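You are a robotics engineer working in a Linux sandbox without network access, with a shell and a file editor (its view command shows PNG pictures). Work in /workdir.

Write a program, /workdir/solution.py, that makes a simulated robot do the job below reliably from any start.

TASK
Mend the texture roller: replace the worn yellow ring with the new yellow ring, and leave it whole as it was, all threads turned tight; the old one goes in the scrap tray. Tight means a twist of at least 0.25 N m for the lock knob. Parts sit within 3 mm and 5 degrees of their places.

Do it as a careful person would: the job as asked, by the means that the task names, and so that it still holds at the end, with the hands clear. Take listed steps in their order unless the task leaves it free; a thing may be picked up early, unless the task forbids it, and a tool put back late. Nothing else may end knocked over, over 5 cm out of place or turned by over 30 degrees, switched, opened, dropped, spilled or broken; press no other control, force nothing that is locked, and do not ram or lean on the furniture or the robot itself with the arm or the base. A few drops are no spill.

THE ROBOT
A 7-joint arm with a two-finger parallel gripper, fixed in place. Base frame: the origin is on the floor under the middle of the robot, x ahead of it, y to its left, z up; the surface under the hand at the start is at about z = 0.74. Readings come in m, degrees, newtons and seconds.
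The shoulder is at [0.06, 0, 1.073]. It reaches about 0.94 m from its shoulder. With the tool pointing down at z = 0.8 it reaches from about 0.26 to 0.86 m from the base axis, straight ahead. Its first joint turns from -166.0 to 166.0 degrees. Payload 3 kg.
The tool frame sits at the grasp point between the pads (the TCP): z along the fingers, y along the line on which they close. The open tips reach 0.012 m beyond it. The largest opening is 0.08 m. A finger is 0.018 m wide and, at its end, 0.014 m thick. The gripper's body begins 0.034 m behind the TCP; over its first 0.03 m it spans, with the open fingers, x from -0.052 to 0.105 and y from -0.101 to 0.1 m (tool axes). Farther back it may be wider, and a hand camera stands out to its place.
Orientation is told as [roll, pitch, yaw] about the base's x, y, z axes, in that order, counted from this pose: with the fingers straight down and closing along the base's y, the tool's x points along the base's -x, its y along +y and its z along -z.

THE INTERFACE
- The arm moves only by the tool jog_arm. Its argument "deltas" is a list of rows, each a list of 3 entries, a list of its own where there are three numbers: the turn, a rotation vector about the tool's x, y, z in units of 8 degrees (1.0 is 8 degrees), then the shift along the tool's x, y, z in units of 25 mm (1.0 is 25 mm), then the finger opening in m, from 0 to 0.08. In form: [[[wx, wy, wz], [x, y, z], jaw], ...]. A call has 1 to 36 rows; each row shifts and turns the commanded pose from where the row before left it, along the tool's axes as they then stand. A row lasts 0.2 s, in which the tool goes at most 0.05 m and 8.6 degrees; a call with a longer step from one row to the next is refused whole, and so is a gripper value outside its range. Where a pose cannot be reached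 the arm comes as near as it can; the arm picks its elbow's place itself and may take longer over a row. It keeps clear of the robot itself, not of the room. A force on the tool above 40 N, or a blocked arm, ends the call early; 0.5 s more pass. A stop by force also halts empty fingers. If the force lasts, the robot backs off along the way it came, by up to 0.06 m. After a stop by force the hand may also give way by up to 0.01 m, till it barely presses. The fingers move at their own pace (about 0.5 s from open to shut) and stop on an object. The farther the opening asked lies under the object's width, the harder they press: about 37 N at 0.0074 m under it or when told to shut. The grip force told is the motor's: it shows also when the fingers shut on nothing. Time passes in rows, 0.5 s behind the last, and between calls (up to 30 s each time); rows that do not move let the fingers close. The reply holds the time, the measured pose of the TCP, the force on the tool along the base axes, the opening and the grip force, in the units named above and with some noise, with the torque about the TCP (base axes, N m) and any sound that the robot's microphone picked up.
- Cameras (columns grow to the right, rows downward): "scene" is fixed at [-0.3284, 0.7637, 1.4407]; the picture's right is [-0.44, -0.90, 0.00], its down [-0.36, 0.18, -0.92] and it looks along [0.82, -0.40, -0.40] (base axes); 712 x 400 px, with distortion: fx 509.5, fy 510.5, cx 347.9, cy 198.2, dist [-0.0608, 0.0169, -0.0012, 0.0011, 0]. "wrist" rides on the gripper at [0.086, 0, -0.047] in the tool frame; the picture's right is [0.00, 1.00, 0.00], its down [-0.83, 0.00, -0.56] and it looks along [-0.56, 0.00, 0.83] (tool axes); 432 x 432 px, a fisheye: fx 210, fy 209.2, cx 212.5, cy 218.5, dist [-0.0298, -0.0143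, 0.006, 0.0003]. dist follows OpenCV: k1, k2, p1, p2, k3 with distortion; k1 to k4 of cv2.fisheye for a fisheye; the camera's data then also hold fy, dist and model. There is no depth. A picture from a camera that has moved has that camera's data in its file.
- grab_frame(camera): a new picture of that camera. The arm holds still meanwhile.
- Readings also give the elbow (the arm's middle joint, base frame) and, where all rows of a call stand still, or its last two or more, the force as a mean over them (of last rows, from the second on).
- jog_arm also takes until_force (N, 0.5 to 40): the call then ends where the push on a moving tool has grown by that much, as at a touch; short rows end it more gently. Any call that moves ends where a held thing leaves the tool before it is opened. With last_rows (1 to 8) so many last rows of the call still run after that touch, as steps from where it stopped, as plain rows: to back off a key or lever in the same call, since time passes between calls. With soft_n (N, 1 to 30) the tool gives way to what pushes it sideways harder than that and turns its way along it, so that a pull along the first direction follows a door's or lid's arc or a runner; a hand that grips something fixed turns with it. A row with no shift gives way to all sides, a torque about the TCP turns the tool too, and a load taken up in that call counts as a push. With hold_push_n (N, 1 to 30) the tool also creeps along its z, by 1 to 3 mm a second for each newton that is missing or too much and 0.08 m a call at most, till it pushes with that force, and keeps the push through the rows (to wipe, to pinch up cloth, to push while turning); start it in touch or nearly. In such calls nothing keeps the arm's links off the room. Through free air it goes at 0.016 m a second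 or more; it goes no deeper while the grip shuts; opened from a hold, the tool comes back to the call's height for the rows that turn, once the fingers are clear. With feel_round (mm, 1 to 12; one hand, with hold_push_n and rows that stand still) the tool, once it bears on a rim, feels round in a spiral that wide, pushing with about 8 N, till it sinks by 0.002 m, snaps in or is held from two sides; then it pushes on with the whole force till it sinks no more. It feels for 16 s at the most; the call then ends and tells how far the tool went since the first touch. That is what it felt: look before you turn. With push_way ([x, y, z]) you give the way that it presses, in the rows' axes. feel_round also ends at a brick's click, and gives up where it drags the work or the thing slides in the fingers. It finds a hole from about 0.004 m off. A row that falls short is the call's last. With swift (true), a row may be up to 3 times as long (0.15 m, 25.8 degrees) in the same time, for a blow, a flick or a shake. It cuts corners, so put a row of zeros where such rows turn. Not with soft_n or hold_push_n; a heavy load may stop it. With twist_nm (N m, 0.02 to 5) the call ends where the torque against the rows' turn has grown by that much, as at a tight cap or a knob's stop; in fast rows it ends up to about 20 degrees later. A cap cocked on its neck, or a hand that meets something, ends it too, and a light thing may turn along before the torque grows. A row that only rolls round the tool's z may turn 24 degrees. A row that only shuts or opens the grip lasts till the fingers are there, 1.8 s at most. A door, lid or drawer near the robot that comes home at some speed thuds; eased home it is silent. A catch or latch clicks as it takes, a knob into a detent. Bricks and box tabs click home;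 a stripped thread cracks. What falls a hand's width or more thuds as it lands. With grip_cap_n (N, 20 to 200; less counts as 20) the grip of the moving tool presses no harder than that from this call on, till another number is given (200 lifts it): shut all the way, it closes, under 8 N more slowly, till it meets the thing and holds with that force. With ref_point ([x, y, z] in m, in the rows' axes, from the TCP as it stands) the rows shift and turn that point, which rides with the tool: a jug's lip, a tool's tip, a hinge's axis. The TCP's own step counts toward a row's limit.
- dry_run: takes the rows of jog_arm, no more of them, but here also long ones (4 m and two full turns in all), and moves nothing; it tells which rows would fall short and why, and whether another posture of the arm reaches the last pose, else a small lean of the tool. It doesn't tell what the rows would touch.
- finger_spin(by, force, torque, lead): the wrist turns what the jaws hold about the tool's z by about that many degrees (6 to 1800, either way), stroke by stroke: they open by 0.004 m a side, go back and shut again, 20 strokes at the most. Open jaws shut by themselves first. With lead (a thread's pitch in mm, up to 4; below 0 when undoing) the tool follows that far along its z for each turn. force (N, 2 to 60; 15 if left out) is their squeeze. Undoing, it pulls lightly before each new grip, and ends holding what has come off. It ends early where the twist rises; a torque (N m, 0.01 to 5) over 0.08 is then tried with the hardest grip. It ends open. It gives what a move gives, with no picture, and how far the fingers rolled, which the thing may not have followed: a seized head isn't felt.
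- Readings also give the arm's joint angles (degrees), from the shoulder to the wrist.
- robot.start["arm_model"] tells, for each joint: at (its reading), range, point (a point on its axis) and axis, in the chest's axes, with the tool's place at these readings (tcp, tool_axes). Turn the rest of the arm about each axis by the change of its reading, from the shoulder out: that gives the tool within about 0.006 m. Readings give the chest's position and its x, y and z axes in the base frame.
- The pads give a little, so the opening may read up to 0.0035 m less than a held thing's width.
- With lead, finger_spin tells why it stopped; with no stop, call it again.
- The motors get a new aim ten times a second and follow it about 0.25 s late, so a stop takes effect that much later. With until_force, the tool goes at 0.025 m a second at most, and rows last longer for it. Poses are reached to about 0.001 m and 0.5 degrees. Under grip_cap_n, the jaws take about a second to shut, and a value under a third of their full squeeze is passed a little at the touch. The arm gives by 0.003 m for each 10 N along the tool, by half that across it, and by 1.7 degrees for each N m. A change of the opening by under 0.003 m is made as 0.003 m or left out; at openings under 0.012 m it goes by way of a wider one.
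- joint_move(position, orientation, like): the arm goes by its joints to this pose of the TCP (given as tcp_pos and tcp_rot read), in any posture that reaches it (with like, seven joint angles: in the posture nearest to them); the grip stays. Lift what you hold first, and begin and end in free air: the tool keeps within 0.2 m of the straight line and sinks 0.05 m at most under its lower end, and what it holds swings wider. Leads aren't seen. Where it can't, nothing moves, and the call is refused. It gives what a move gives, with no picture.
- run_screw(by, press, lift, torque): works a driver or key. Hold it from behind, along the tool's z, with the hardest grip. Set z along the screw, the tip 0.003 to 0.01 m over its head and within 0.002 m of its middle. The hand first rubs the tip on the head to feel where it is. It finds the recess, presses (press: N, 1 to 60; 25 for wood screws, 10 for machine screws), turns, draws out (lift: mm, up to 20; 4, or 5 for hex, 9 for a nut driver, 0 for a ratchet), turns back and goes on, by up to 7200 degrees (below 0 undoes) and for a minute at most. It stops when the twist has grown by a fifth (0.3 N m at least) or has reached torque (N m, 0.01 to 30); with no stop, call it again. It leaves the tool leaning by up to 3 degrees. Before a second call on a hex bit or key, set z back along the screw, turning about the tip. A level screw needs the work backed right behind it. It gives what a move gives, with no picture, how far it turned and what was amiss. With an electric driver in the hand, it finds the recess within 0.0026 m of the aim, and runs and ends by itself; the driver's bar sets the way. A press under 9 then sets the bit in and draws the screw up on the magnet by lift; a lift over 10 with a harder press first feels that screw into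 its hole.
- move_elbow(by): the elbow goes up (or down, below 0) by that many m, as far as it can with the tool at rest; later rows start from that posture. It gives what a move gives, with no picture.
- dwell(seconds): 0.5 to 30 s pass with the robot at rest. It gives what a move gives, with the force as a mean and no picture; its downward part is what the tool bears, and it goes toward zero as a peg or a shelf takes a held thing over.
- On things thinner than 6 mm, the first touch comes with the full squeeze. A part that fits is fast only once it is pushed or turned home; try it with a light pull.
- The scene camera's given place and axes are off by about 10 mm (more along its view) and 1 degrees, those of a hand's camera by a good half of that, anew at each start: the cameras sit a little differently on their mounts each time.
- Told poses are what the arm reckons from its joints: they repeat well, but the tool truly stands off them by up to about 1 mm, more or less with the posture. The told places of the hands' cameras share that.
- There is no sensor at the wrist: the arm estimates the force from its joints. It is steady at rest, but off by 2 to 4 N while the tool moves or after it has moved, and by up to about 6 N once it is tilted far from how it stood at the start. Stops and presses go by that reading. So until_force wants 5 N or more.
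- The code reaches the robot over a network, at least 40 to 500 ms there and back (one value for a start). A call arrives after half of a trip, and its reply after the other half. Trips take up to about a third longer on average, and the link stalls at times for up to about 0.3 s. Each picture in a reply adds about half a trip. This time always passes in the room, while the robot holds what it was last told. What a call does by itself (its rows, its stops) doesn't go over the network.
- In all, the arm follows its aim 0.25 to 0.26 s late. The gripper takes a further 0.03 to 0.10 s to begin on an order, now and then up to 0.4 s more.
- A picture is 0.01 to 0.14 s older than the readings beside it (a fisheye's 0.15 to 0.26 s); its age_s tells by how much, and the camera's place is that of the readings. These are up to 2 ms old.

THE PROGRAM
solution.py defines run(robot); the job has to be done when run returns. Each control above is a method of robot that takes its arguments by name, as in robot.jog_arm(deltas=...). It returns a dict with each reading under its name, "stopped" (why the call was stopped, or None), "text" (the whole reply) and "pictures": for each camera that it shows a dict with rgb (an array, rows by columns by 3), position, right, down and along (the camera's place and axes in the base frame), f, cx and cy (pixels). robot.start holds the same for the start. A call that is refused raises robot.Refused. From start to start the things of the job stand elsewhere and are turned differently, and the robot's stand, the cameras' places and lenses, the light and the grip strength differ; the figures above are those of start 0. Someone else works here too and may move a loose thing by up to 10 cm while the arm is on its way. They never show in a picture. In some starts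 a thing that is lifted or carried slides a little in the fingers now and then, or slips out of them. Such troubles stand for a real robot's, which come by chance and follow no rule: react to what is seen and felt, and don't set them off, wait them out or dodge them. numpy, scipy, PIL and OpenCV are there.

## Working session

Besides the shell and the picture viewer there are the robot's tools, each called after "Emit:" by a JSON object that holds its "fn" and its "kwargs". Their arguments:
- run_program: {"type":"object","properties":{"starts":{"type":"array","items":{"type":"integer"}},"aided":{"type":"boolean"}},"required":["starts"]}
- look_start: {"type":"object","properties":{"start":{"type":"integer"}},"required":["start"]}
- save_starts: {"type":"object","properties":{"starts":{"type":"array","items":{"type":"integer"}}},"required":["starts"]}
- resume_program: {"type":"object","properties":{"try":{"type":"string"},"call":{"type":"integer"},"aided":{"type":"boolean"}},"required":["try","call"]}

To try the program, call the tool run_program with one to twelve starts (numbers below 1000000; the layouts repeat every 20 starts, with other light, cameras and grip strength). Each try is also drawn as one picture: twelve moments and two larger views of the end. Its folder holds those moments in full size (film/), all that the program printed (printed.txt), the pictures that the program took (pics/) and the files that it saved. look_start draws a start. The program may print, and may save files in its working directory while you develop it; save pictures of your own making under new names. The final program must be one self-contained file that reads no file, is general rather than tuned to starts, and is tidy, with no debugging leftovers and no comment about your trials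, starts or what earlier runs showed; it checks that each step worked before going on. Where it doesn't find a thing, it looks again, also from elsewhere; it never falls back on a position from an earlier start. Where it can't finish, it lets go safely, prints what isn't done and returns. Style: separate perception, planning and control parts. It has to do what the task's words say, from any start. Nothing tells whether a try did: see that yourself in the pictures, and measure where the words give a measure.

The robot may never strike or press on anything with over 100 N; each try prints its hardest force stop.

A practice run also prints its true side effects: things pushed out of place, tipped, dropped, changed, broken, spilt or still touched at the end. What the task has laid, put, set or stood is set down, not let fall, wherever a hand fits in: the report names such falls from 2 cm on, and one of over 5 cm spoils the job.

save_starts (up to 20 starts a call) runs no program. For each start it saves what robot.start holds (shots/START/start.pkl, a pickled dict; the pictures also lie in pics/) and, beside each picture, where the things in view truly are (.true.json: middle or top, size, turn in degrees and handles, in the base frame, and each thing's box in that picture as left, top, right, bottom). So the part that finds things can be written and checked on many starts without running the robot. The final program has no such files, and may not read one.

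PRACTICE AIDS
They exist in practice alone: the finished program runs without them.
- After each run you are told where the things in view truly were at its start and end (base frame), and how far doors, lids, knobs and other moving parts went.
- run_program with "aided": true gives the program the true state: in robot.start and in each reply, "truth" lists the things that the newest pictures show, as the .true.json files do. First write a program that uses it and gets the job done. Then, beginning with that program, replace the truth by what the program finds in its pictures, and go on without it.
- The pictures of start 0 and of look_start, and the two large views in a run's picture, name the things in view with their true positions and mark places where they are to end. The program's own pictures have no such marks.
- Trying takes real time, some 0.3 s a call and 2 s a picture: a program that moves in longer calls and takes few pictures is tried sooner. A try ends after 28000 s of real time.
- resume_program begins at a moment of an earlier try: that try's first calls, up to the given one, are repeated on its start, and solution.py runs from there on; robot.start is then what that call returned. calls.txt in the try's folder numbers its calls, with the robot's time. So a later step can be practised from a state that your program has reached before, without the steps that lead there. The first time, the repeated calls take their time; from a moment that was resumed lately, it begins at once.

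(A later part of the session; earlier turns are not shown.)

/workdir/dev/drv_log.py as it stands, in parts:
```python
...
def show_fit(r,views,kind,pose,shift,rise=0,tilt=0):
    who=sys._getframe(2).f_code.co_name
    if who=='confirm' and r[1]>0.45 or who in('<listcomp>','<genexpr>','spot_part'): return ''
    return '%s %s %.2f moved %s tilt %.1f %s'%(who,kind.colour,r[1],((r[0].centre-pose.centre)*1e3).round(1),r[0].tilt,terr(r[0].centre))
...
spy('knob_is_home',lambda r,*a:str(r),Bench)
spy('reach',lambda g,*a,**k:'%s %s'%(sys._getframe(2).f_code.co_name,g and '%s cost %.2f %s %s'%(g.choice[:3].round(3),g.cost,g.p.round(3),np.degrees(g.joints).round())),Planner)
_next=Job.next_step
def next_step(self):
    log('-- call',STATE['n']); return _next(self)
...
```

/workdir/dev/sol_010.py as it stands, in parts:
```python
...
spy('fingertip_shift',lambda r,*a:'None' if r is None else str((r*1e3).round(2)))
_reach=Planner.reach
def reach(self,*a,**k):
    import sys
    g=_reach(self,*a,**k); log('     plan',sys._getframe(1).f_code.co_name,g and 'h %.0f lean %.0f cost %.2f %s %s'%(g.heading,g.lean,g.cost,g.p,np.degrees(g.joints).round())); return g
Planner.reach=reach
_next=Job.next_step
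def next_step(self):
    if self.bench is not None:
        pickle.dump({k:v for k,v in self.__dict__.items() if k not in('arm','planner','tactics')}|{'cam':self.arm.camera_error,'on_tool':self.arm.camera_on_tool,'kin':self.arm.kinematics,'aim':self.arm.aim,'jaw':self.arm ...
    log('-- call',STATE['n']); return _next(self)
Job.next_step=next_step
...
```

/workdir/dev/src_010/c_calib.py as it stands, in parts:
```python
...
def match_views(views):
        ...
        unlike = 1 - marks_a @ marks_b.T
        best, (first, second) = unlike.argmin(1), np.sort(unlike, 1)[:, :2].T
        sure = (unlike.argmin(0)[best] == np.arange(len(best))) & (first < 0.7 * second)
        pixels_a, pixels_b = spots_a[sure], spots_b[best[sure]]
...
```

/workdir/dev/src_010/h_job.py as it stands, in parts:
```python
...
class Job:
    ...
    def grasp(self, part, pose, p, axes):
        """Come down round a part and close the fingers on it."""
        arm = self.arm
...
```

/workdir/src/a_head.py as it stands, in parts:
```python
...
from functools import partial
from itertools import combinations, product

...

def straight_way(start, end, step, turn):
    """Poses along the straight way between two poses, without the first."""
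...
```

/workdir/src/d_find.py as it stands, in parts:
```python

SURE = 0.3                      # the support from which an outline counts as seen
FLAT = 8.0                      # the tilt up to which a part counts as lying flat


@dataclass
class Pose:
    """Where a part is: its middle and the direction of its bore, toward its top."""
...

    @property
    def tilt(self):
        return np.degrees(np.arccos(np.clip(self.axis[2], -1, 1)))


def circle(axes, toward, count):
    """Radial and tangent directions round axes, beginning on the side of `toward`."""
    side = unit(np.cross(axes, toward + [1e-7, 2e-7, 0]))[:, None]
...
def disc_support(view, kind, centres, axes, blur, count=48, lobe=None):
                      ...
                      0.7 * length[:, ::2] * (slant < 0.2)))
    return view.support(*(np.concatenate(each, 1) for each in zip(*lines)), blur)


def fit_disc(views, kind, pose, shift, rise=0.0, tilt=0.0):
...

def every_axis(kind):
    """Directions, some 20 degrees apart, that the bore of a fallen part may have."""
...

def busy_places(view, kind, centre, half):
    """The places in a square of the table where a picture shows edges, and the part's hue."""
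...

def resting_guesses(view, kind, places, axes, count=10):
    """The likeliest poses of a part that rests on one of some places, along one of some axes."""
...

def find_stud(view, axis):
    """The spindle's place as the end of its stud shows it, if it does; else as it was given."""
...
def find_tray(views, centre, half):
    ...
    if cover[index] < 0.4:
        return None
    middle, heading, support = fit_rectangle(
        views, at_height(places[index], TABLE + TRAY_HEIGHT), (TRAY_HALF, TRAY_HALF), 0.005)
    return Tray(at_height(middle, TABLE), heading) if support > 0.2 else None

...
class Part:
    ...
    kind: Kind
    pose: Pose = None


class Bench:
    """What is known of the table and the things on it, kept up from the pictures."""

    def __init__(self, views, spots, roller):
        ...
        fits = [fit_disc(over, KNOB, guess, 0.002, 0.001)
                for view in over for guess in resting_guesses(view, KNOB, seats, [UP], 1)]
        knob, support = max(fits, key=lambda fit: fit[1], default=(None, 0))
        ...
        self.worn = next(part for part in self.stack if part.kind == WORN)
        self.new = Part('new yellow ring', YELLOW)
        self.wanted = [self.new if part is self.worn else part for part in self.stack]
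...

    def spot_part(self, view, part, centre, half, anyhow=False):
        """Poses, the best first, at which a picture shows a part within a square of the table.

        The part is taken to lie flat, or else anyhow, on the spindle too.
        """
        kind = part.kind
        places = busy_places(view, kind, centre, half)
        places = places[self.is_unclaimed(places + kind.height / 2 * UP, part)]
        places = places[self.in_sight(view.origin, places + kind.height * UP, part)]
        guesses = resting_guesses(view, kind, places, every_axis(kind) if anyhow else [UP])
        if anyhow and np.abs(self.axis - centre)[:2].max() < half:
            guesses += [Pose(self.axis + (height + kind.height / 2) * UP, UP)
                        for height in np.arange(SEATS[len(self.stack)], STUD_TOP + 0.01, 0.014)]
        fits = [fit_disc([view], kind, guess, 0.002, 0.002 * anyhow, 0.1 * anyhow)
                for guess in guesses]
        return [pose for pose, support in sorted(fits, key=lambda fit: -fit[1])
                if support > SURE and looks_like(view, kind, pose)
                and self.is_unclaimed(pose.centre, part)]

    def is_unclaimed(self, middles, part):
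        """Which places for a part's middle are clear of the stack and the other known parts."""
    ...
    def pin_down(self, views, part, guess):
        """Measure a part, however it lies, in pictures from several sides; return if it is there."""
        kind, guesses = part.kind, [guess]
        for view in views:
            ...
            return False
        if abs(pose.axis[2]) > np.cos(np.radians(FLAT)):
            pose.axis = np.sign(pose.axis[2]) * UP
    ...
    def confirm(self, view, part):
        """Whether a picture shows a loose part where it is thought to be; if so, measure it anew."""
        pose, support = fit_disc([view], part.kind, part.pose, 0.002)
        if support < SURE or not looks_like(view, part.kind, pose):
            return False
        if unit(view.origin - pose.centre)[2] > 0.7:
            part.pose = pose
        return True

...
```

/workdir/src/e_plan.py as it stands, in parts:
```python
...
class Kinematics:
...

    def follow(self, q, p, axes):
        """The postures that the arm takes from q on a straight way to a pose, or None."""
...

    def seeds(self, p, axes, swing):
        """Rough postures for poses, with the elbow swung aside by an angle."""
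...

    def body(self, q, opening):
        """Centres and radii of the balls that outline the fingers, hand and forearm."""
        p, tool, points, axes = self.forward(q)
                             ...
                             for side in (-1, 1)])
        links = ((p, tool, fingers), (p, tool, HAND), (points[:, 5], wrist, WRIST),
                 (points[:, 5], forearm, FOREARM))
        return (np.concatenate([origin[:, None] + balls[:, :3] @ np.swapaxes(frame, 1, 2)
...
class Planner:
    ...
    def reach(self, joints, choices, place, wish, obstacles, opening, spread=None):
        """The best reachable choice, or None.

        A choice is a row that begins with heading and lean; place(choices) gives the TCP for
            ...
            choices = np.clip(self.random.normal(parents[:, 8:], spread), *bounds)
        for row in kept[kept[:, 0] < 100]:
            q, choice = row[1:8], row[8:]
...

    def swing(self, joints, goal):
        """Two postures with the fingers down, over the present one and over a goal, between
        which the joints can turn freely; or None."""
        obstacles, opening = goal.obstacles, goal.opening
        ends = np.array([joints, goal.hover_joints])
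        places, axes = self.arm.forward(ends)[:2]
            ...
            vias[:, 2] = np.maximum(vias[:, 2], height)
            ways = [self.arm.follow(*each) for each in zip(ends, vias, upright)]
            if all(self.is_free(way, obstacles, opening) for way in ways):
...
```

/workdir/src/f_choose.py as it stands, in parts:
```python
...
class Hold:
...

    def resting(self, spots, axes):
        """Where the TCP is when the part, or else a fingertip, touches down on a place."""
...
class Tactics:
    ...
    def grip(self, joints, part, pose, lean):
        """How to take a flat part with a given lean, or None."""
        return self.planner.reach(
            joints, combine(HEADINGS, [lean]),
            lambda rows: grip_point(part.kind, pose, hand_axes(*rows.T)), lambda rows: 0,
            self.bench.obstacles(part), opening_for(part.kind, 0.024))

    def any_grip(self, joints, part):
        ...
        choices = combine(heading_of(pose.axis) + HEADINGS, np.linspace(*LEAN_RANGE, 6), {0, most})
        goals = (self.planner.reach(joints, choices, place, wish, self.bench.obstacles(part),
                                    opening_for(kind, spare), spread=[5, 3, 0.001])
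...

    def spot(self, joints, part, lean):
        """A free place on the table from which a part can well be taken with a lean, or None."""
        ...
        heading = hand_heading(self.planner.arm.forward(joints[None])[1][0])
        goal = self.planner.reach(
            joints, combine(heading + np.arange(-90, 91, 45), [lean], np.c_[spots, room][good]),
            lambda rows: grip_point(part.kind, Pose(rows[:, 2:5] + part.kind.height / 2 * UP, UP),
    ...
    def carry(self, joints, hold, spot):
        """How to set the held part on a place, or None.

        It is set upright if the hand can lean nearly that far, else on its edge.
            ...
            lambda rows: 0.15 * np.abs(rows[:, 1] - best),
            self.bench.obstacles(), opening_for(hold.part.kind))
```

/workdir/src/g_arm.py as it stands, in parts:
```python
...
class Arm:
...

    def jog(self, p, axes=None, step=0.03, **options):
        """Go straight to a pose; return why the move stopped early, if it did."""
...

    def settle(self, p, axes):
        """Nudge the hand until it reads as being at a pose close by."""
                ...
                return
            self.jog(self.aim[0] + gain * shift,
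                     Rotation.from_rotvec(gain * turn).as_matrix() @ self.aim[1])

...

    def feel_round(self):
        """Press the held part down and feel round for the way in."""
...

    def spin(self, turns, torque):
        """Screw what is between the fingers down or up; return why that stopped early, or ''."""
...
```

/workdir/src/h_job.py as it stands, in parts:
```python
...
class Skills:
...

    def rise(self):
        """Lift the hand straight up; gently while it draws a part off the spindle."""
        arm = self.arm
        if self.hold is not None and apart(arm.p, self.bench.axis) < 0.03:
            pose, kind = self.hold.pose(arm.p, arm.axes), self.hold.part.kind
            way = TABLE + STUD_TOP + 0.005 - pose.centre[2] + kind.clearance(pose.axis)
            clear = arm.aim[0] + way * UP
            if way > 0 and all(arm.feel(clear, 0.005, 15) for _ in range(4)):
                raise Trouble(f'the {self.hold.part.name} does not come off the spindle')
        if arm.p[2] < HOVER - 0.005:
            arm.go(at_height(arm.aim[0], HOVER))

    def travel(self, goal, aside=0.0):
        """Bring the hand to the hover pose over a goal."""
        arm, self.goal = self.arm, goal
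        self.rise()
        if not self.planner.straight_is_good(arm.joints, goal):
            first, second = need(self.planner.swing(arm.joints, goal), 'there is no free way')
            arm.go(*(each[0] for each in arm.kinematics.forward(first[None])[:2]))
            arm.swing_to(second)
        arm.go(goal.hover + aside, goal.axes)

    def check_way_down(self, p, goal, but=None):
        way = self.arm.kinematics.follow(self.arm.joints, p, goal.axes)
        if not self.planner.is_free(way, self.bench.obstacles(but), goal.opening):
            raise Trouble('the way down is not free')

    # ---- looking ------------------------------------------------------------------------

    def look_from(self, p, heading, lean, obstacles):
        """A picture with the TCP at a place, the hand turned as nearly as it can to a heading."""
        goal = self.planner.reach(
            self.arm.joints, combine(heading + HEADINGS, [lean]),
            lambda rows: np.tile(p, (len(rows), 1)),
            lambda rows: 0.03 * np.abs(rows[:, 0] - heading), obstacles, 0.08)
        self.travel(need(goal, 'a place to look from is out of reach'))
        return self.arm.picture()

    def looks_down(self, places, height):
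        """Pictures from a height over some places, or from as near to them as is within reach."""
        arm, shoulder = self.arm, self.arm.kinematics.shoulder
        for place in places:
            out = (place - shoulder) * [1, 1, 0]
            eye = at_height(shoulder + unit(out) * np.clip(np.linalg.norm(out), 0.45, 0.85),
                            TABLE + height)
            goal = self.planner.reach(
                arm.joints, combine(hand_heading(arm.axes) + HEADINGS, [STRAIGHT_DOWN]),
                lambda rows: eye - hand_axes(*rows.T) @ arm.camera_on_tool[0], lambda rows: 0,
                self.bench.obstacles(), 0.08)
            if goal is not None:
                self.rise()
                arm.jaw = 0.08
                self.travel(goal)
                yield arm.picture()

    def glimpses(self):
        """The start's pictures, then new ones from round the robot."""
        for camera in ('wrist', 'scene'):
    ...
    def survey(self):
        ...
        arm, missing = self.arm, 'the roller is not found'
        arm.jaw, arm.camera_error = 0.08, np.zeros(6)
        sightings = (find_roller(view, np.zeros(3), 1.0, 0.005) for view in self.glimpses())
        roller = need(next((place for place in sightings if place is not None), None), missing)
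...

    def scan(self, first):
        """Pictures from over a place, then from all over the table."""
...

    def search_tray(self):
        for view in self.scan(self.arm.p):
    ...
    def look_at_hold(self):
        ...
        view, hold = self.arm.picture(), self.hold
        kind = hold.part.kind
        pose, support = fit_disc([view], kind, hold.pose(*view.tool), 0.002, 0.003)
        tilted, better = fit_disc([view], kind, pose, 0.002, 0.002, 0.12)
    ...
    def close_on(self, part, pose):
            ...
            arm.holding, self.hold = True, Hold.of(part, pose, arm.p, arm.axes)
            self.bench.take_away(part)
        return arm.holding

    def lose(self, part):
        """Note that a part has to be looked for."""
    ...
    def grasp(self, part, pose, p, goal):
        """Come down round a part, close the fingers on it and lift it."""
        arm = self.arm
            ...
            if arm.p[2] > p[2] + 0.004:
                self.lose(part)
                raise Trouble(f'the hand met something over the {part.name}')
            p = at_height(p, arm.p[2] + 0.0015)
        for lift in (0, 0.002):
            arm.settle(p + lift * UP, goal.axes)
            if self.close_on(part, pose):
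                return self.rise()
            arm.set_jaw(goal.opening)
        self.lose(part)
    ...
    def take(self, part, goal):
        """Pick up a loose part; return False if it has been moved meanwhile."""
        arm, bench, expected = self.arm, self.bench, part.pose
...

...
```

```bash
cd /workdir && cat > dev/t16.py <<'EOF'
__name__='x'
exec(open('/workdir/dev/showv.py').read())
# where things jumped between pictures
for d in sorted(glob.glob('/workdir/runs/01[034]_*')):
    run=d.split('/')[-1]; last={}
    for f in sorted(glob.glob(d+'/v*.pkl')):
        n=int(f[-7:-4]); t=pickle.load(open(f,'rb'))[1]
        for x in t or []:
            if 'centre' in x and x['name'] not in('white spacer','red ring'):
                c=np.array(x['centre']); k=x['name']
                if k in last and c[2]<0.76 and last[k][1][2]<0.76 and apart(c,last[k][1])>0.008: print(run,k,last[k][0],n,(c-last[k][1]).round(3))
                last[k]=(n,c)
EOF
python3 dev/t16.py
cat > dev/t17.py <<'EOF'
__name__='x'
exec(open('/workdir/dev/showv.py').read())
for d in sorted(glob.glob('/workdir/runs/01[034]_*')):
    run=d.split('/')[-1]
    for f in sorted(glob.glob(d+'/v*.pkl')):
        n=int(f[-7:-4]); v,t,h=vload(run,n)
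        k=[x for x in t or [] if x['name']=='lock knob']
        if not k: continue
        c=np.array(k[0]['centre']); far=np.linalg.norm(c-v.origin)
        if far>0.2 or (c[2]>0.8 and not (h and h[0]=='lock knob')) or unit(v.origin-c)[2]<0.4: continue
        if k[0]['tilt']<90 and n%3: continue
        s=[fit_disc([v],KNOB,Pose(c,a),0.002,0.001)[1] for a in (UP,-UP)]
        print(run,n,'held' if h and h[0]=='lock knob' else '    ','tilt',k[0]['tilt'],'far %.2f slant %.2f up %.2f down %.2f'%(far,unit(v.origin-c)[2],*s))
EOF
python3 dev/t17.py
```

```text
010_start4 lock knob 318 327 [0.007 0.135 0.   ]
013_start4 worn yellow ring 148 158 [-0.012 -0.002  0.   ]
014_start116 lock knob 264 276 [ 0.055 -0.037  0.   ]
014_start117 lock knob 258 269 [-0.008  0.053  0.   ]
014_start119 end flange 55 58 [-4.52  0.45  0.  ]
014_start119 end flange 58 61 [-0.013  0.001  0.   ]
014_start119 scrap tray 86 98 [-0.001 -0.024  0.   ]
010_start0 36 held tilt 0 far 0.11 slant 0.58 up 0.57 down 0.42
010_start0 279      tilt 0 far 0.19 slant 0.88 up 0.64 down 0.37
010_start0 294      tilt 0 far 0.15 slant 0.81 up 0.45 down 0.24
010_start10 126      tilt 0 far 0.18 slant 0.87 up 0.63 down 0.35
010_start13 36 held tilt 0 far 0.10 slant 0.58 up 0.61 down 0.23
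010_start13 57      tilt 0 far 0.18 slant 0.87 up 0.61 down 0.33
010_start13 213      tilt 0 far 0.19 slant 0.83 up 0.65 down 0.37
010_start13 330 held tilt 1 far 0.10 slant 0.57 up 0.57 down 0.18
010_start15 57      tilt 0 far 0.19 slant 0.87 up 0.66 down 0.38
010_start4 318      tilt 0 far 0.15 slant 0.79 up 0.61 down 0.34
010_start4 331      tilt 180 far 0.15 slant 0.80 up 0.33 down 0.55
010_start4 337 held tilt 180 far 0.11 slant 0.54 up 0.27 down 0.38
010_start4 344 held tilt 180 far 0.11 slant 0.54 up 0.24 down 0.35
010_start4 352      tilt 180 far 0.15 slant 0.79 up 0.45 down 0.59
010_start4 359 held tilt 180 far 0.11 slant 0.55 up 0.27 down 0.39
010_start4 367 held tilt 180 far 0.11 slant 0.54 up 0.26 down 0.32
010_start4 375      tilt 180 far 0.15 slant 0.79 up 0.45 down 0.58
010_start4 382 held tilt 180 far 0.11 slant 0.55 up 0.25 down 0.42
010_start4 392 held tilt 180 far 0.11 slant 0.55 up 0.22 down 0.31
010_start4 400      tilt 180 far 0.15 slant 0.78 up 0.42 down 0.56
010_start4 406 held tilt 180 far 0.11 slant 0.53 up 0.24 down 0.40
013_start18 144      tilt 0 far 0.19 slant 0.87 up 0.54 down 0.26
013_start2 150      tilt 0 far 0.13 slant 0.85 up 0.58 down 0.29
013_start2 270      tilt 0 far 0.14 slant 0.81 up 0.62 down 0.36
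013_start4 315      tilt 0 far 0.15 slant 0.79 up 0.49 down 0.24
013_start5 39 held tilt 0 far 0.11 slant 0.56 up 0.63 down 0.42
013_start5 150      tilt 0 far 0.13 slant 0.92 up 0.58 down 0.33
013_start5 186      tilt 0 far 0.19 slant 0.89 up 0.65 down 0.38
013_start5 297      tilt 0 far 0.15 slant 0.82 up 0.55 down 0.25
014_start100 147      tilt 0 far 0.13 slant 0.82 up 0.60 down 0.29
014_start101 48 held tilt 0 far 0.12 slant 0.52 up 0.58 down 0.22
014_start101 171      tilt 0 far 0.13 slant 0.93 up 0.49 down 0.26
014_start101 342 held tilt 1 far 0.12 slant 0.53 up 0.68 down 0.26
014_start103 36 held tilt 1 far 0.10 slant 0.53 up 0.68 down 0.41
014_start106 96      tilt 0 far 0.20 slant 0.84 up 0.64 down 0.36
014_start106 228      tilt 0 far 0.20 slant 0.84 up 0.64 down 0.37
014_start106 282      tilt 0 far 0.15 slant 0.81 up 0.52 down 0.30
014_start107 54      tilt 0 far 0.20 slant 0.81 up 0.61 down 0.34
014_start107 186      tilt 0 far 0.19 slant 0.84 up 0.66 down 0.39
014_start107 282 held tilt 1 far 0.10 slant 0.55 up 0.63 down 0.41
014_start107 336 held tilt 1 far 0.10 slant 0.54 up 0.58 down 0.39
014_start108 267      tilt 0 far 0.14 slant 0.81 up 0.57 down 0.33
014_start116 135      tilt 0 far 0.17 slant 0.90 up 0.59 down 0.32
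014_start116 276      tilt 0 far 0.13 slant 0.84 up 0.58 down 0.28
```

```bash
cd /workdir && python3 - <<'EOF'
import re
def edit(path, pairs):
    s=open(path).read()
    for a,b in pairs:
        if isinstance(a,tuple):
            i=s.index(a[0]); j=s.index(a[1],i) if a[1] else len(s)
            s=s[:i]+b+s[j:]
        else:
            assert s.count(a)==1,(path,a,s.count(a)); s=s.replace(a,b)
    open(path,'w').write(s)
open('dev/ed.py','w').write('''
def edit(path, pairs):
    path='/workdir/src/'+path
    s=open(path).read()
    for a,b in pairs:
        if isinstance(a,tuple):
            assert s.count(a[0])==1,(path,a,s.count(a[0]))
            i=s.index(a[0]); j=s.index(a[1],i) if a[1] else len(s)
            s=s[:i]+b+s[j:]
        else:
            assert s.count(a)==1,(path,a,s.count(a)); s=s.replace(a,b)
    open(path,'w').write(s)
''')
EOF
cp -r src dev/src_014
cat > /tmp/e1.py <<'EOF'
exec(open('/workdir/dev/ed.py').read())
edit('d_find.py',[
(("def resting_guesses(","def find_stud("),'''def resting_guesses(views, kind, places, axes, count):
    """The likeliest poses of a part that rests on one of some places, along one of some axes."""
    guesses = []
    for axis in axes if len(places) else []:
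        centres = places + kind.clearance(axis) * UP
        scores = np.mean([np.concatenate([
            disc_support(view, kind, some, np.tile(axis, (len(some), 1)), 1.5, 20)
            for some in np.array_split(centres, len(centres) // 2000 + 1)]) for view in views], 0)
        for _ in range(count // len(axes) + 1):
            best = np.argmax(scores)
            guesses.append((scores[best], Pose(centres[best], axis)))
            scores[apart(centres, centres[best]) < 0.02] = 0
    guesses.sort(key=lambda guess: -guess[0])
    return [pose for score, pose in guesses[:count] if score > 0.08]


def blend(expected, seen, eye):
    """The likeliest middle of a held part, from where it was gripped and where it shows.

    A part slides mostly downward, and a picture tells least along the line of sight.
    """
    ray, slide = unit(seen - eye), np.diag([0.002, 0.002, 0.008]) ** 2
    blur = 0.0005 ** 2 * np.eye(3) + 0.004 ** 2 * np.outer(ray, ray)
    return expected + slide @ np.linalg.solve(slide + blur, seen - expected)


'''),
("""                for view in over for guess in resting_guesses(view, KNOB, seats, [UP], 1)]""",
 """                for guess in resting_guesses(over, KNOB, seats, [UP], 2)]"""),
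("""    pose: Pose = None


class Bench""","""    pose: Pose = None
    trace: np.ndarray = None    # where it went missing


class Bench"""),
("self.new = Part('new yellow ring', YELLOW)","self.new = Part('new yellow ring', YELLOW, trace=self.axis)"),
(("    def spot_part(","    def is_unclaimed("),'''    def spot_part(self, view, part, centre, half, anyhow=False):
        """Poses, the likeliest first, at which a picture shows a part round a place.

        The part is taken to lie flat, or else anyhow. A missing one may also be on the spindle.
        """
        kind = part.kind
        places = busy_places(view, kind, centre, half)
        places = places[self.is_unclaimed(places + kind.height / 2 * UP, part)]
        places = places[self.in_sight(view.origin, places + kind.height * UP, part)]
        guesses = resting_guesses([view], kind, places, every_axis(kind, anyhow), 8)
        if part.pose is None and apart(self.axis, centre) < half:
            guesses += [Pose(self.axis + (height + kind.height / 2) * UP, UP)
                        for height in np.arange(SEATS[len(self.stack)], STUD_TOP + 0.008, 0.009)]
        fits = [fit_disc([view], kind, guess, 0.002, 0.002 * anyhow, 0.1 * anyhow)
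                for guess in guesses]
        fits.sort(key=lambda fit: 0.4 * apart(fit[0].centre, centre) - fit[1])
        return [pose for pose, support in fits if support > SURE and looks_like(view, kind, pose)
                and self.is_unclaimed(pose.centre, part)]

'''),
(("def every_axis(","def busy_places("),'''def every_axis(kind, anyhow=True):
    """Directions, some 20 degrees apart, that the bore of a part may have: lying anyhow or flat."""
    axes = []
    for tilt in np.radians(np.arange(0, 181 if kind.hub else 91, 22.5 if anyhow else 180)):
        headings = np.linspace(0, 360, max(round(18 * np.sin(tilt)), 1), endpoint=False)
        axes.extend(np.sin(tilt) * level(headings) + np.cos(tilt) * UP)
    return axes


'''),
(("        kind, guesses = part.kind, [guess]","        if abs(pose.axis[2]) > np.cos"),'''        kind = part.kind
        places = level_grid(at_height(guess.centre, TABLE), 0.021, 0.003).reshape(-1, 3)
        guesses = [guess] + resting_guesses(views, kind, places, every_axis(kind), 4)
        fits = [fit_disc(views, kind, each, 0.003, 0.004, 0.12) for each in guesses]
        pose, support = max(fits, key=lambda fit: fit[1])
        if kind.hub:
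            fits.append(fit_disc(views, kind, Pose(pose.centre, -pose.axis), 0.002, 0.003, 0.1))
            pose, support = max(fits, key=lambda fit: fit[1])
        if (support < CERTAIN or 2 * sum(looks_like(view, kind, pose) for view in views) < len(views)
                or pose.centre[2] < TABLE + kind.clearance(pose.axis) - 0.006
                or not self.is_unclaimed(pose.centre, part)):
            return False
'''),
("SURE = 0.3                      # the support from which an outline counts as seen\n",
 "SURE, CERTAIN = 0.3, 0.38       # the support from which an outline counts as seen, and as proved\n"),
("""        pose, support = fit_disc([view], part.kind, part.pose, 0.002)
        if support < SURE or not""","""        pose, support = fit_disc([view], part.kind, part.pose, 0.002)
        if part.kind.hub and np.linalg.norm(view.origin - pose.centre) < 0.17:
            turned, better = fit_disc([view], part.kind, Pose(pose.centre, -pose.axis), 0.002)
            if better > support + 0.08:
                pose, support = turned, better
        if support < SURE or not"""),
])
edit('e_plan.py',[
(("    def follow(self, q, p, axes):","    def seeds("),'''    def follow(self, q, *poses):
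        """The postures that the arm takes from q on straight ways through poses, or None."""
        at, has = self.forward(q[None])[:2]
        postures = [q[None]]
        for pose in straight_ways([(at[0], has[0]), *poses], 0.015, 4):
            posture, reached = self.solve(postures[-1], *pose, rounds=8)
            if not reached[0]:
                return None
            postures.append(posture)
        return np.vstack(postures)

'''),
('''    def body(self, q, opening):
        """Centres and radii of the balls that outline the fingers, hand and forearm."""''',
'''    def body(self, q, opening, load=()):
        """Centres and radii of the balls that outline the fingers, hand, load and forearm."""'''),
('''        links = ((p, tool, fingers), (p, tool, HAND), (points[:, 5], wrist, WRIST),
                 (points[:, 5], forearm, FOREARM))''',
'''        links = ((p, tool, np.vstack([fingers, HAND, *load])), (points[:, 5], wrist, WRIST),
                 (points[:, 5], forearm, FOREARM))'''),
('''        """The best reachable choice, or None.
''','''        """The reachable choices, the best first.
'''),
(("        for row in kept[kept[:, 0] < 100]:","    def swing("),'''        given = set()
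        for row in kept[kept[:, 0] < 100]:
            q, choice = row[1:8], row[8:]
            if tuple(choice) not in given:
                p = place(choice[None])[0]
                way = self.arm.follow(q, (at_height(p, max(p[2], HOVER)), hand_axes(*choice[:2])))
                if self.is_free(way, obstacles, opening):
                    given.add(tuple(choice))
                    yield Reach(p, choice, q, way[-1], row[0], obstacles, opening)

    def is_free(self, way, obstacles, opening):
        return way is not None and self.crowding(way, obstacles, opening).max() < 100

    def keeps_off(self, way, goal, from_table, from_things, load=()):
        centres, radii = self.arm.body(way, goal.opening, load)
        return (centres[..., 2] - radii).min() > TABLE + from_table and all(
            (thing.distance(centres) - radii).min() > from_things for thing in goal.obstacles)

    def leads_to(self, joints, poses, goal, slack):
        """Whether the way through some poses to a goal is free and ends about as well as planned."""
        way = self.arm.follow(joints, *poses, (goal.p, goal.axes))
        if way is None:
            return False
        strain = self.strain(np.vstack([way[1:], goal.joints]), goal.obstacles, goal.opening)
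        return strain[:-1].max() < 100 and strain[-2] < strain[-1] + slack

    def low_route(self, joints, start, end, goal, load):
        """Poses that take a load up to one place and on to another near a goal, or None.

        The route keeps to the height of the lower place for as long as the obstacles allow.
        """
        axes = self.arm.forward(joints[None])[1][0]
        lift, turn = self.arm.follow(joints, (start, axes)), turn_between(axes, goal.axes)
        for high in (0, 0.075, 0.14, 0.22, 1) if lift is not None else ():
            ramp = np.minimum(np.array([high, high + 0.04]) / (apart(start, end) + 1e-6), 1)
            shares = [0, *(1 - ramp[::-1] if end[2] > start[2] else ramp), 1]
            route = [(at_height(start + share * (end - start), place[2]),
                      Rotation.from_rotvec(share * turn).as_matrix() @ axes)
                     for share, place in zip(shares, (start, start, end, end))]
            way = self.arm.follow(lift[-1], *route[1:])
            if (way is not None and self.keeps_off(way, goal, 0.02, 0.012, load) and self.leads_to(
                    lift[-1], route[1:] + [(at_height(goal.p, end[2]), goal.axes)], goal, 1.0)):
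                return route
        return None

'''),
(("            ways = [self.arm.follow(*each)","        return None\n\n\nLEAN" if False else None),'''            ways = [self.arm.follow(q, pose) for q, pose in zip(ends, zip(vias, upright))]
            if all(self.is_free(way, goal.obstacles, goal.opening) for way in ways):
                if self.keeps_off(np.linspace(ways[0][-1], ways[1][-1], 40), goal, 0.1, 0.04):
                    return ways[0][-1], ways[1][-1]
        return None
'''),
("        obstacles, opening = goal.obstacles, goal.opening\n        ends =","        ends ="),
])
edit('a_head.py',[
(("def straight_way(","@dataclass\nclass Post"),'''def straight_ways(poses, step, turn):
    """Poses along the straight ways through some poses, without the first."""
    way = []
    for (p, axes), (p_end, axes_end) in zip(poses, poses[1:]):
        spin = turn_between(axes, axes_end)
        count = np.ceil(max(np.linalg.norm(p_end - p) / step, angle_of(spin) / turn) - 1e-3)
        way += [(p + s * (p_end - p), Rotation.from_rotvec(s * spin).as_matrix() @ axes)
                for s in np.arange(1, count + 1) / max(count, 1)]
    return way or poses[-1:]


def first(things):
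    return next(iter(things), None)


'''),
("from itertools import combinations, product","from itertools import combinations, islice, product"),
])
edit('c_calib.py',[("best, (first, second) = unlike.argmin(1), np.sort(unlike, 1)[:, :2].T","best, (least, second) = unlike.argmin(1), np.sort(unlike, 1)[:, :2].T"),("(first < 0.7 * second)","(least < 0.7 * second)")])
edit('f_choose.py',[
('''    def resting(self, spots, axes):''','''    @property
    def balls(self):
        """The part's outline in the tool's axes."""
        half, radial = self.part.kind.height / 2, circle(self.axis[None], np.ones((1, 3)), 12)[0][0]
        return np.c_[self.offset + (self.part.kind.radius - half / 2) * radial, np.full(12, half)]

    def resting(self, spots, axes):'''),
('''        return self.planner.reach(
            joints, combine(HEADINGS, [lean]),
            lambda rows: grip_point(part.kind, pose, hand_axes(*rows.T)), lambda rows: 0,
            self.bench.obstacles(part), opening_for(part.kind, 0.024))''',
'''        return first(self.planner.reach(
            joints, combine(HEADINGS, [lean]),
            lambda rows: grip_point(part.kind, pose, hand_axes(*rows.T)), lambda rows: 0,
            self.bench.obstacles(part), opening_for(part.kind, 0.024)))'''),
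(("        goals = (self.planner.reach(joints, choices","    def spot("),'''        return first(goal for spare in (0.024, 0.01) for goal in self.planner.reach(
            joints, choices, place, wish, self.bench.obstacles(part), opening_for(kind, spare),
            spread=[5, 3, 0.001]))

'''),
("        goal = self.planner.reach(\n            joints, combine(heading + np.arange","        goal = first(self.planner.reach(\n            joints, combine(heading + np.arange"),
("            bench.obstacles(part), opening_for(part.kind, 0.024))\n        return None if","            bench.obstacles(part), opening_for(part.kind, 0.024)))\n        return None if"),
('''        """How to set the held part on a place, or None.
''','''        """The best ways to set the held part on a place.
'''),
('''        return self.planner.reach(
            joints, combine(heading + HEADINGS, leans),''','''        return islice(self.planner.reach(
            joints, combine(heading + HEADINGS, leans),'''),
("            self.bench.obstacles(), opening_for(hold.part.kind))","            self.bench.obstacles(), opening_for(hold.part.kind)), 10)"),
])
edit('g_arm.py',[
(("    def jog(self, p, axes","    def settle("),'''    def jog(self, poses, step=0.03, **options):
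        """Go through some poses in straight ways; return why that stopped early, if it did."""
        way = straight_ways([self.aim, *poses], step, 7)
        for begin in range(0, len(way), 36):
            rows = []
            for pose in way[begin:begin + 36]:
                before, frame = self.aim
                rows.append([(np.degrees(turn_between(frame, pose[1])) @ frame / 8).tolist(),
                             ((pose[0] - before) @ frame / 0.025).tolist(), self.jaw])
                self.aim = pose
            stopped = self.call('jog_arm', deltas=rows, **options)
            if stopped:
                return stopped
        return None

    def go(self, *poses):
        """Go through free air by way of some poses."""
        if self.jog(poses) or np.linalg.norm(self.p - poses[-1][0]) > 0.005:
            raise Trouble('the hand did not get to its place')

    def slide(self, *places):
        """Go through free air by way of some places, without turning."""
        self.go(*((p, self.aim[1]) for p in places))

    def feel(self, p, step, force=6):
        """Go toward a place until the hand touches something; return whether it did."""
        return self.jog([(p, self.aim[1])], step, until_force=force) is not None

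'''),
('''            self.jog(self.aim[0] + gain * shift,
                     Rotation.from_rotvec(gain * turn).as_matrix() @ self.aim[1])''',
'''            self.jog([(self.aim[0] + gain * shift,
                       Rotation.from_rotvec(gain * turn).as_matrix() @ self.aim[1])])'''),
(("    def feel_round(self):","    def spin("),'''    def feel_round(self, width_mm):
        """Press the held part down and feel round for the way in; return whether it was found."""
        stopped = self.call('jog_arm', deltas=[[[0, 0, 0], [0, 0, 0], self.jaw]] * 4, hold_push_n=8,
                            feel_round=width_mm, push_way=(-UP @ self.axes).tolist())
        self.aim = self.p, self.axes
        return 'sank' in (stopped or '')

'''),
])
edit('h_job.py',[
(("    def rise(self):","    # ---- looking"),'''    def rise(self):
        """Lift the hand straight up; fingers that are shut on nothing open first."""
        arm = self.arm
        if self.hold is None and arm.jaw < 0.02:
            arm.set_jaw(0.065)
        if arm.p[2] < HOVER - 0.005:
            arm.slide(at_height(arm.aim[0], HOVER))

    def travel(self, goal, *places):
        """Bring the hand to the hover pose over a goal, and on by way of some places."""
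        arm, self.goal = self.arm, goal
        self.rise()
        if self.hold is None:
            arm.jaw = goal.opening
        if not self.planner.leads_to(arm.joints, [(goal.hover, goal.axes)], goal, 0.3):
            here, there = need(self.planner.swing(arm.joints, goal), 'there is no free way')
            arm.go(tuple(each[0] for each in arm.kinematics.forward(here[None])[:2]))
            arm.swing_to(there)
        arm.go(*((p, goal.axes) for p in (goal.hover, *places)))

    def loosen(self):
        """Return how high the TCP has to rise before the held part can go sideways.

        A part on the spindle is first drawn up gently, till it is nearly off.
        """
        arm = self.arm
        lowest = self.hold.resting(TABLE * UP, arm.axes)[2]
        if apart(arm.p, self.bench.axis) > 0.03:
            return lowest + LOOK
        nearly = at_height(arm.aim[0], lowest + STUD_TOP - 0.005)
        if arm.p[2] < nearly[2] and all(arm.feel(nearly, 0.005, 15) for _ in range(4)):
            raise Trouble(f'the {self.hold.part.name} does not come off the spindle')
        return lowest + STUD_TOP + 0.02

    def bring(self, spot, short, height):
        """Carry the held part, as low as can be, to a little short of a place and over it.

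        Returns the goal at which the part rests on that place.
        """
        arm, tried = self.arm, []
        start = at_height(arm.aim[0], max(self.loosen(), arm.p[2]))
        for goal in self.tactics.carry(arm.joints, self.hold, spot):
            end, self.goal = goal.p - short * level(goal.choice[0]) + height * UP, goal
            route = self.planner.low_route(arm.joints, start, end, goal, self.hold.balls)
            if route is not None:
                arm.go(*route)
                return goal
            tried.append((goal, end))
        goal, end = need(first(tried), f'there is no way on for the {self.hold.part.name}')
        self.travel(goal, at_height(end, goal.hover[2]), end)
        return goal

    def check_way_down(self, p, goal, but=None):
        way = self.arm.kinematics.follow(self.arm.joints, (p, goal.axes))
        if not self.planner.is_free(way, self.bench.obstacles(but), goal.opening):
            raise Trouble('the way down is not free')

'''),
('''        goal = self.planner.reach(
            self.arm.joints, combine(heading + HEADINGS, [lean]),''','''        goals = self.planner.reach(
            self.arm.joints, combine(heading + HEADINGS, [lean]),'''),
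("self.travel(need(goal, 'a place to look from is out of reach'))","self.travel(need(first(goals), 'a place to look from is out of reach'))"),
(("    def looks_down(","    def glimpses("),'''    def looks_down(self, places, height):
        """Pictures from a height over some places, or from as near as is free and within reach."""
        arm, shoulder = self.arm, self.arm.kinematics.shoulder
        for place in places:
            out = (place - shoulder) * [1, 1, 0]
            eye = at_height(shoulder + unit(out) * np.clip(np.linalg.norm(out), 0.4, 0.85),
                            TABLE + height)
            goal = first(self.planner.reach(
                arm.joints, combine(hand_heading(arm.axes) + HEADINGS, [STRAIGHT_DOWN], [0, 0.12]),
                lambda rows: eye + rows[:, 2:] * UP - hand_axes(*rows.T[:2]) @ arm.camera_on_tool[0],
                lambda rows: 8 * rows[:, 2], self.bench.obstacles(), 0.08))
            if goal is not None:
                self.travel(goal, goal.p)
                yield arm.picture()

'''),
("        arm.jaw, arm.camera_error = 0.08, np.zeros(6)\n","        arm.camera_error = np.zeros(6)\n"),
(("    def scan(self, first):","    def search_tray("),'''    def scan(self, place):
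        """Pictures from over a place, then from all over the table."""
        return self.looks_down([place] + self.round_roller(
            (0.2, 180), (0.2, -70), (0.2, 70), (0.5, 100), (0.5, -100)), 0.37)

    def search(self, part):
        """Find a part whose place is not known, however it lies."""
        bench, tried = self.bench, []
        for view in self.scan(part.trace):
            bench.refresh(view)
            for guess in (pose for anyhow in (False, True)
                          for pose in bench.spot_part(view, part, view.origin, 0.35, anyhow)[:3]):
                if len(tried) > 8 or any(apart(guess.centre, place) < 0.015 for place in tried):
                    continue
                tried.append(guess.centre)
                away = heading_of(guess.centre - bench.axis)
                sides = guess.centre + 0.06 * level(away + np.array([-100, 0, 100]))
                views = list(self.looks_down(sides, max(guess.centre[2] - TABLE + 0.16, 0.19)))
                if len(views) > 1 and bench.pin_down(views, part, guess):
                    return
        raise Trouble(f'the {part.name} is not found')

'''),
(("        kind = hold.part.kind\n        pose, support = fit_disc([view], kind, hold.pose","        return view\n\n    # ---- taking"),'''        kind, expected = hold.part.kind, hold.pose(*view.tool)
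        pose, support = max((fit_disc([view], kind, Pose(expected.centre - down * UP, expected.axis),
                                      0.002, 0.003) for down in (0, 0.008)), key=lambda fit: fit[1])
        tilted, better = fit_disc([view], kind, pose, 0.002, 0.002, 0.12)
        if better > support + 0.05:
            pose, support = tilted, better
        if support > 0.25:
            pose.centre = blend(expected.centre, pose.centre, view.origin)
            self.hold = Hold.of(hold.part, pose, *view.tool)
'''),
('''        self.bench.take_away(part)
        self.bench.loose.append(part)
''','''        self.bench.take_away(part)
        self.bench.loose.append(part)
        part.trace = self.arm.p
'''),
('''"""Come down round a part, close the fingers on it and lift it."""''','''"""Come down round a part and close the fingers on it."""'''),
("                return self.rise()\n","                return\n"),
(('''        """Pick up a loose part; return False''',"        p = goal.p + part.pose.centre - expected.centre"),'''        """Grip a loose part; return False if it turns out to lie otherwise than thought."""
        bench, expected = self.bench, part.pose
        self.travel(goal, goal.p + LOOK * UP)
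        view = self.arm.picture()
        if not (bench.confirm(view, part) or bench.find_flat(view, part, expected.centre, 0.15)):
            self.lose(part)
            raise Trouble(f'the {part.name} is not where it was')
        bench.refresh(view, part)
        if apart(part.pose.centre, expected.centre) > 0.012 or part.pose.axis @ expected.axis < 0.98:
            return False
'''),
(("        self.check_way_down(at_height(p, max(p[2], goal.p[2])), goal)","        rests = "),'''        if apart(arm.p, p) > 0.004:
            arm.slide(at_height(p, arm.aim[0][2]))
        self.check_way_down(at_height(p, max(p[2], goal.p[2])), goal)
'''),
('''        part.pose = Pose(spot + part.kind.height / 2 * UP, UP) if tilt < FLAT else None
        self.bench.loose.append(part)
''','''        self.lose(part)
        if tilt < FLAT:
            part.pose = Pose(spot + part.kind.height / 2 * UP, UP)
'''),
(("    def spot_for(self, part):","    def shift("),'''    def lay(self):
        """Lay the held part on a free spot of the table."""
        bench, part = self.bench, self.hold.part
        spot = need(self.tactics.spot(self.arm.joints, part, self.lean_for(part)),
                    f'there is no room for the {part.name}')
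        bench.reserve(spot)
        goal = self.bring(spot, 0, LOOK)
        bench.refresh(self.look_at_hold())
        if any(thing.distance(spot) < part.kind.radius + 0.02 for thing in bench.obstacles()):
            raise Trouble(f'the spot for the {part.name} is taken')
        self.set_down(spot, goal)

'''),
("self.scrapped = self.tight = self.inspected = self.muddled = False","self.scrapped = self.tight = self.inspected = False"),
('''        self.rise()
        arm.jaw = goal.opening
        self.travel(goal)
        view = arm.picture()
        bench.refresh(view)
        spot, shift = self.spot_for(part), find_stud(view, bench.axis) - bench.axis
''','''        self.travel(goal)
        view = arm.picture()
        bench.refresh(view)
        shift = find_stud(view, bench.axis) - bench.axis
'''),
("        arm.go(at_height(goal.p + shift, max(","        arm.slide(at_height(goal.p + shift, max("),
("        self.lay(spot)\n","        self.lay()\n"),
("            arm.jaw = opening_for(KNOB, 0.024)\n",""),
("        if arm.jog(p, upright, 0.004, until_force=8):","        if arm.jog([(p, upright)], 0.004, until_force=8):"),
("            raise Trouble('the lock knob is not in the fingers')\n        self.rise()\n","            raise Trouble('the lock knob is not in the fingers')\n"),
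(("                goal = need(self.tactics.carry(arm.joints, self.hold, tray.centre","                found = find_tray("),'''                goal = self.bring(tray.centre + TRAY_FLOOR * UP, 0.06, 0.085)
'''),
(("    def put_on(self):","    def tighten("),'''    def line_up(self, height):
        """Hold the part just over the stud; return the TCP's place with the part at a height."""
        arm, bench = self.arm, self.bench
        goal = self.bring(bench.axis + height * UP, 0.08, STUD_TOP + 0.025 - height)
        view = self.look_at_hold()
        if self.hold.pose(*view.tool).tilt > 5:
            raise Trouble(f'the {self.hold.part.name} sits askew in the fingers')
        p = self.hold.resting(find_stud(view, bench.axis) + height * UP, goal.axes)
        over = p + (STUD_TOP + 0.007 - height) * UP
        arm.slide(at_height(over, max(over[2] + 0.008, arm.aim[0][2])), over)
        arm.settle(over, goal.axes)
        return p

    def put_on(self):
        """Thread the next part on the spindle, down to its seat."""
        arm, bench, index = self.arm, self.bench, len(self.bench.stack)
        part = bench.wanted[index]
        if not self.fetch(part):
            return
        p = self.line_up(SEATS[index])
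        touched = arm.feel(at_height(arm.aim[0], p[2] - 0.01), 0.002)
        for above, width in ((0.004, 4), (0.007, 5), (0.007, 7)):
            if arm.p[2] > p[2] + above:
                arm.feel_round(width)
        if not touched or abs(arm.p[2] - p[2]) > 0.007:
            raise Trouble(f'the {part.name} did not go down to its seat')
        self.let_go()
        bench.stack.append(part)

    def start_knob(self):
        """Set the knob on the stud and give it its first turns."""
        arm, knob = self.arm, self.bench.wanted[-1]
        if not self.fetch(knob):
            return
        p = self.line_up(STUD_TOP)
        found = arm.feel(at_height(arm.aim[0], p[2] - 0.009), 0.001) and arm.feel_round(5)
        if not -0.007 < arm.p[2] - p[2] < (0.001 if found else -0.002):
            raise Trouble('the lock knob did not meet its thread')
        self.hold = None
        self.bench.stack.append(knob)
        arm.spin(1.5, 2 * TIGHT_NM)

'''),
(("    def get_clear(self):","    def next_step("),""),
('''        if self.muddled:
            return 'get the hand clear', self.get_clear
''',''),
("                self.hold, self.muddled = None, True\n","                self.hold = None\n"),
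("                self.muddled = True\n",""),
("            arm.go(at_height(arm.aim[0], max(arm.p[2], HOVER + 0.05)))","            self.rise()\n            arm.slide(arm.aim[0] + 0.05 * UP)"),
])
EOF
python3 /tmp/e1.py && python3 - <<'EOF'
s=open('/workdir/dev/drv_log.py').read()
i=s.index("spy('reach'"); j=s.index("_next=Job.next_step")
s=s[:i]+'''_reach=Planner.reach
def reach(self,*a,**k):
    who=sys._getframe(2).f_code.co_name; n=0
    for g in _reach(self,*a,**k):
        n+=1; log('     plan',who,'%s cost %.2f %s %s'%(g.choice[:3].round(3),g.cost,g.p.round(3),np.degrees(g.joints).round())); yield g
    if not n: log('     plan',who,'NONE')
Planner.reach=reach
spy('low_route',lambda r,*a:'None' if r is None else ' '.join(str(p.round(3)) for p,_ in r),Planner)
spy('blend',lambda r,e,s,eye:'%s %s'%(((r-e)*1e3).round(1),terr(r)))
'''+s[j:]
s=s.replace("if who=='confirm' and r[1]>0.45 or who in('<listcomp>','<genexpr>','spot_part'): return ''","if who=='confirm' and r[1]>0.45 or who in('<listcomp>','<genexpr>','spot_part') and sys._getframe(3).f_code.co_name!='pin_down': return ''")
open('/workdir/dev/drv_log.py','w').write(s)
EOF
dev/build.sh dev/drv_log.py; tail -25 src/e_plan.py
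cat > dev/t18.py <<'EOF'
__name__='x'
exec(open('/workdir/dev/showv.py').read())
R=pickle.load(open('/workdir/dev/holds.pkl','rb'))
for nm in sorted({r['name'] for r in R}):
    S=[r for r in R if r['name']==nm and r['s']>0.25]
    e=np.array([(blend(r['c'],r['fit'],r['o'])-r['true']) for r in S])*1e3; f=np.array([r['fit']-r['true'] for r in S])*1e3
    print('%-18s blend xy rms %.1f max %.1f z %.1f±%.1f max %.1f | fit xy rms %.1f max %.1f z %.1f±%.1f'%(nm,np.sqrt((e[:,:2]**2).sum(1).mean()),np.hypot(*e.T[:2]).max(),e[:,2].mean(),e[:,2].std(),abs(e[:,2]).max(),np.sqrt((f[:,:2]**2).sum(1).mean()),np.hypot(*f.T[:2]).max(),f[:,2].mean(),f[:,2].std()))
for run,ns,kind,c,a in (('014_start119',(76,79,82),FLANGE,[0.5636,0.5674,0.7644],None),('014_start119',(110,113,116),FLANGE,[0.8085,0.797,0.7645],None),('014_start112',(92,95,98),KNOB,[-0.0189,-0.8968,0.75],None),('014_start112',(68,71,74),KNOB,[0.2508,-0.6047,0.9028],None)):
    vs=[vload(run,n)[0] for n in ns]
    G=[Pose(np.array(c),UP),Pose(np.array(c),-UP)]+resting_guesses(vs,kind,level_grid(at_height(c,TABLE),0.021,0.003).reshape(-1,3),every_axis(kind),4)
    print(run,[(round(p.tilt),round(s,2)) for p,s in (fit_disc(vs,kind,g,0.003,0.004,0.12) for g in G)])
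EOF
python3 dev/t18.py
```

```text
1966 solution.py
            route = [(at_height(start + share * (end - start), place[2]),
                      Rotation.from_rotvec(share * turn).as_matrix() @ axes)
                     for share, place in zip(shares, (start, start, end, end))]
            way = self.arm.follow(lift[-1], *route[1:])
            if (way is not None and self.keeps_off(way, goal, 0.02, 0.012, load) and self.leads_to(
                    lift[-1], route[1:] + [(at_height(goal.p, end[2]), goal.axes)], goal, 1.0)):
                return route
        return None

    def swing(self, joints, goal):
        """Two postures with the fingers down, over the present one and over a goal, between
        which the joints can turn freely; or None."""
        ends = np.array([joints, goal.hover_joints])
        places, axes = self.arm.forward(ends)[:2]
        upright = hand_axes(hand_heading(axes), np.zeros(2))
        radius = apart(places, self.arm.shoulder)[:, None]
        outward = (places - self.arm.shoulder) * [1, 1, 0] / radius
        for farthest, height in product((0.75, 0.65, 0.55), HOVER + np.array([0.04, 0.1, 0.18])):
            vias = places + outward * (np.clip(radius, 0.45, farthest) - radius)
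            vias[:, 2] = np.maximum(vias[:, 2], height)
            ways = [self.arm.follow(q, pose) for q, pose in zip(ends, zip(vias, upright))]
            if all(self.is_free(way, goal.obstacles, goal.opening) for way in ways):
                if self.keeps_off(np.linspace(ways[0][-1], ways[1][-1], 40), goal, 0.1, 0.04):
                    return ways[0][-1], ways[1][-1]
        return None
end flange         blend xy rms 1.3 max 2.8 z 1.0±0.8 max 2.5 | fit xy rms 1.2 max 2.6 z 0.6±0.6
green ring         blend xy rms 1.4 max 3.0 z 1.3±1.1 max 2.9 | fit xy rms 1.5 max 3.1 z 1.6±1.2
lock knob          blend xy rms 1.4 max 2.8 z 0.3±0.6 max 1.3 | fit xy rms 2.5 max 4.8 z -0.7±0.6
middle spacer      blend xy rms 1.4 max 3.1 z 0.7±0.7 max 2.7 | fit xy rms 1.3 max 3.0 z 0.7±0.7
new yellow ring    blend xy rms 1.3 max 3.3 z 0.6±0.7 max 2.0 | fit xy rms 1.3 max 3.3 z 0.4±0.7
top spacer         blend xy rms 1.2 max 2.5 z 0.8±0.7 max 2.3 | fit xy rms 1.2 max 2.4 z 0.8±0.6
upper red ring     blend xy rms 1.4 max 3.8 z 1.7±0.8 max 3.2 | fit xy rms 1.3 max 3.7 z 2.0±0.8
worn yellow ring   blend xy rms 1.0 max 2.6 z 0.5±0.5 max 1.6 | fit xy rms 1.1 max 2.8 z 0.4±0.6
014_start119 [(35, 0.15), (22, 0.07), (83, 0.32), (83, 0.31), (84, 0.33), (83, 0.33)]
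014_start119 [(64, 0.34), (62, 0.32), (75, 0.37), (75, 0.37), (76, 0.36), (76, 0.37)]
014_start112 [(7, 0.49), (177, 0.47), (7, 0.49), (177, 0.47), (9, 0.48), (8, 0.48)]
014_start112 [(1, 0.54), (174, 0.23), (89, 0.27), (84, 0.17), (107, 0.2), (101, 0.18)]
```

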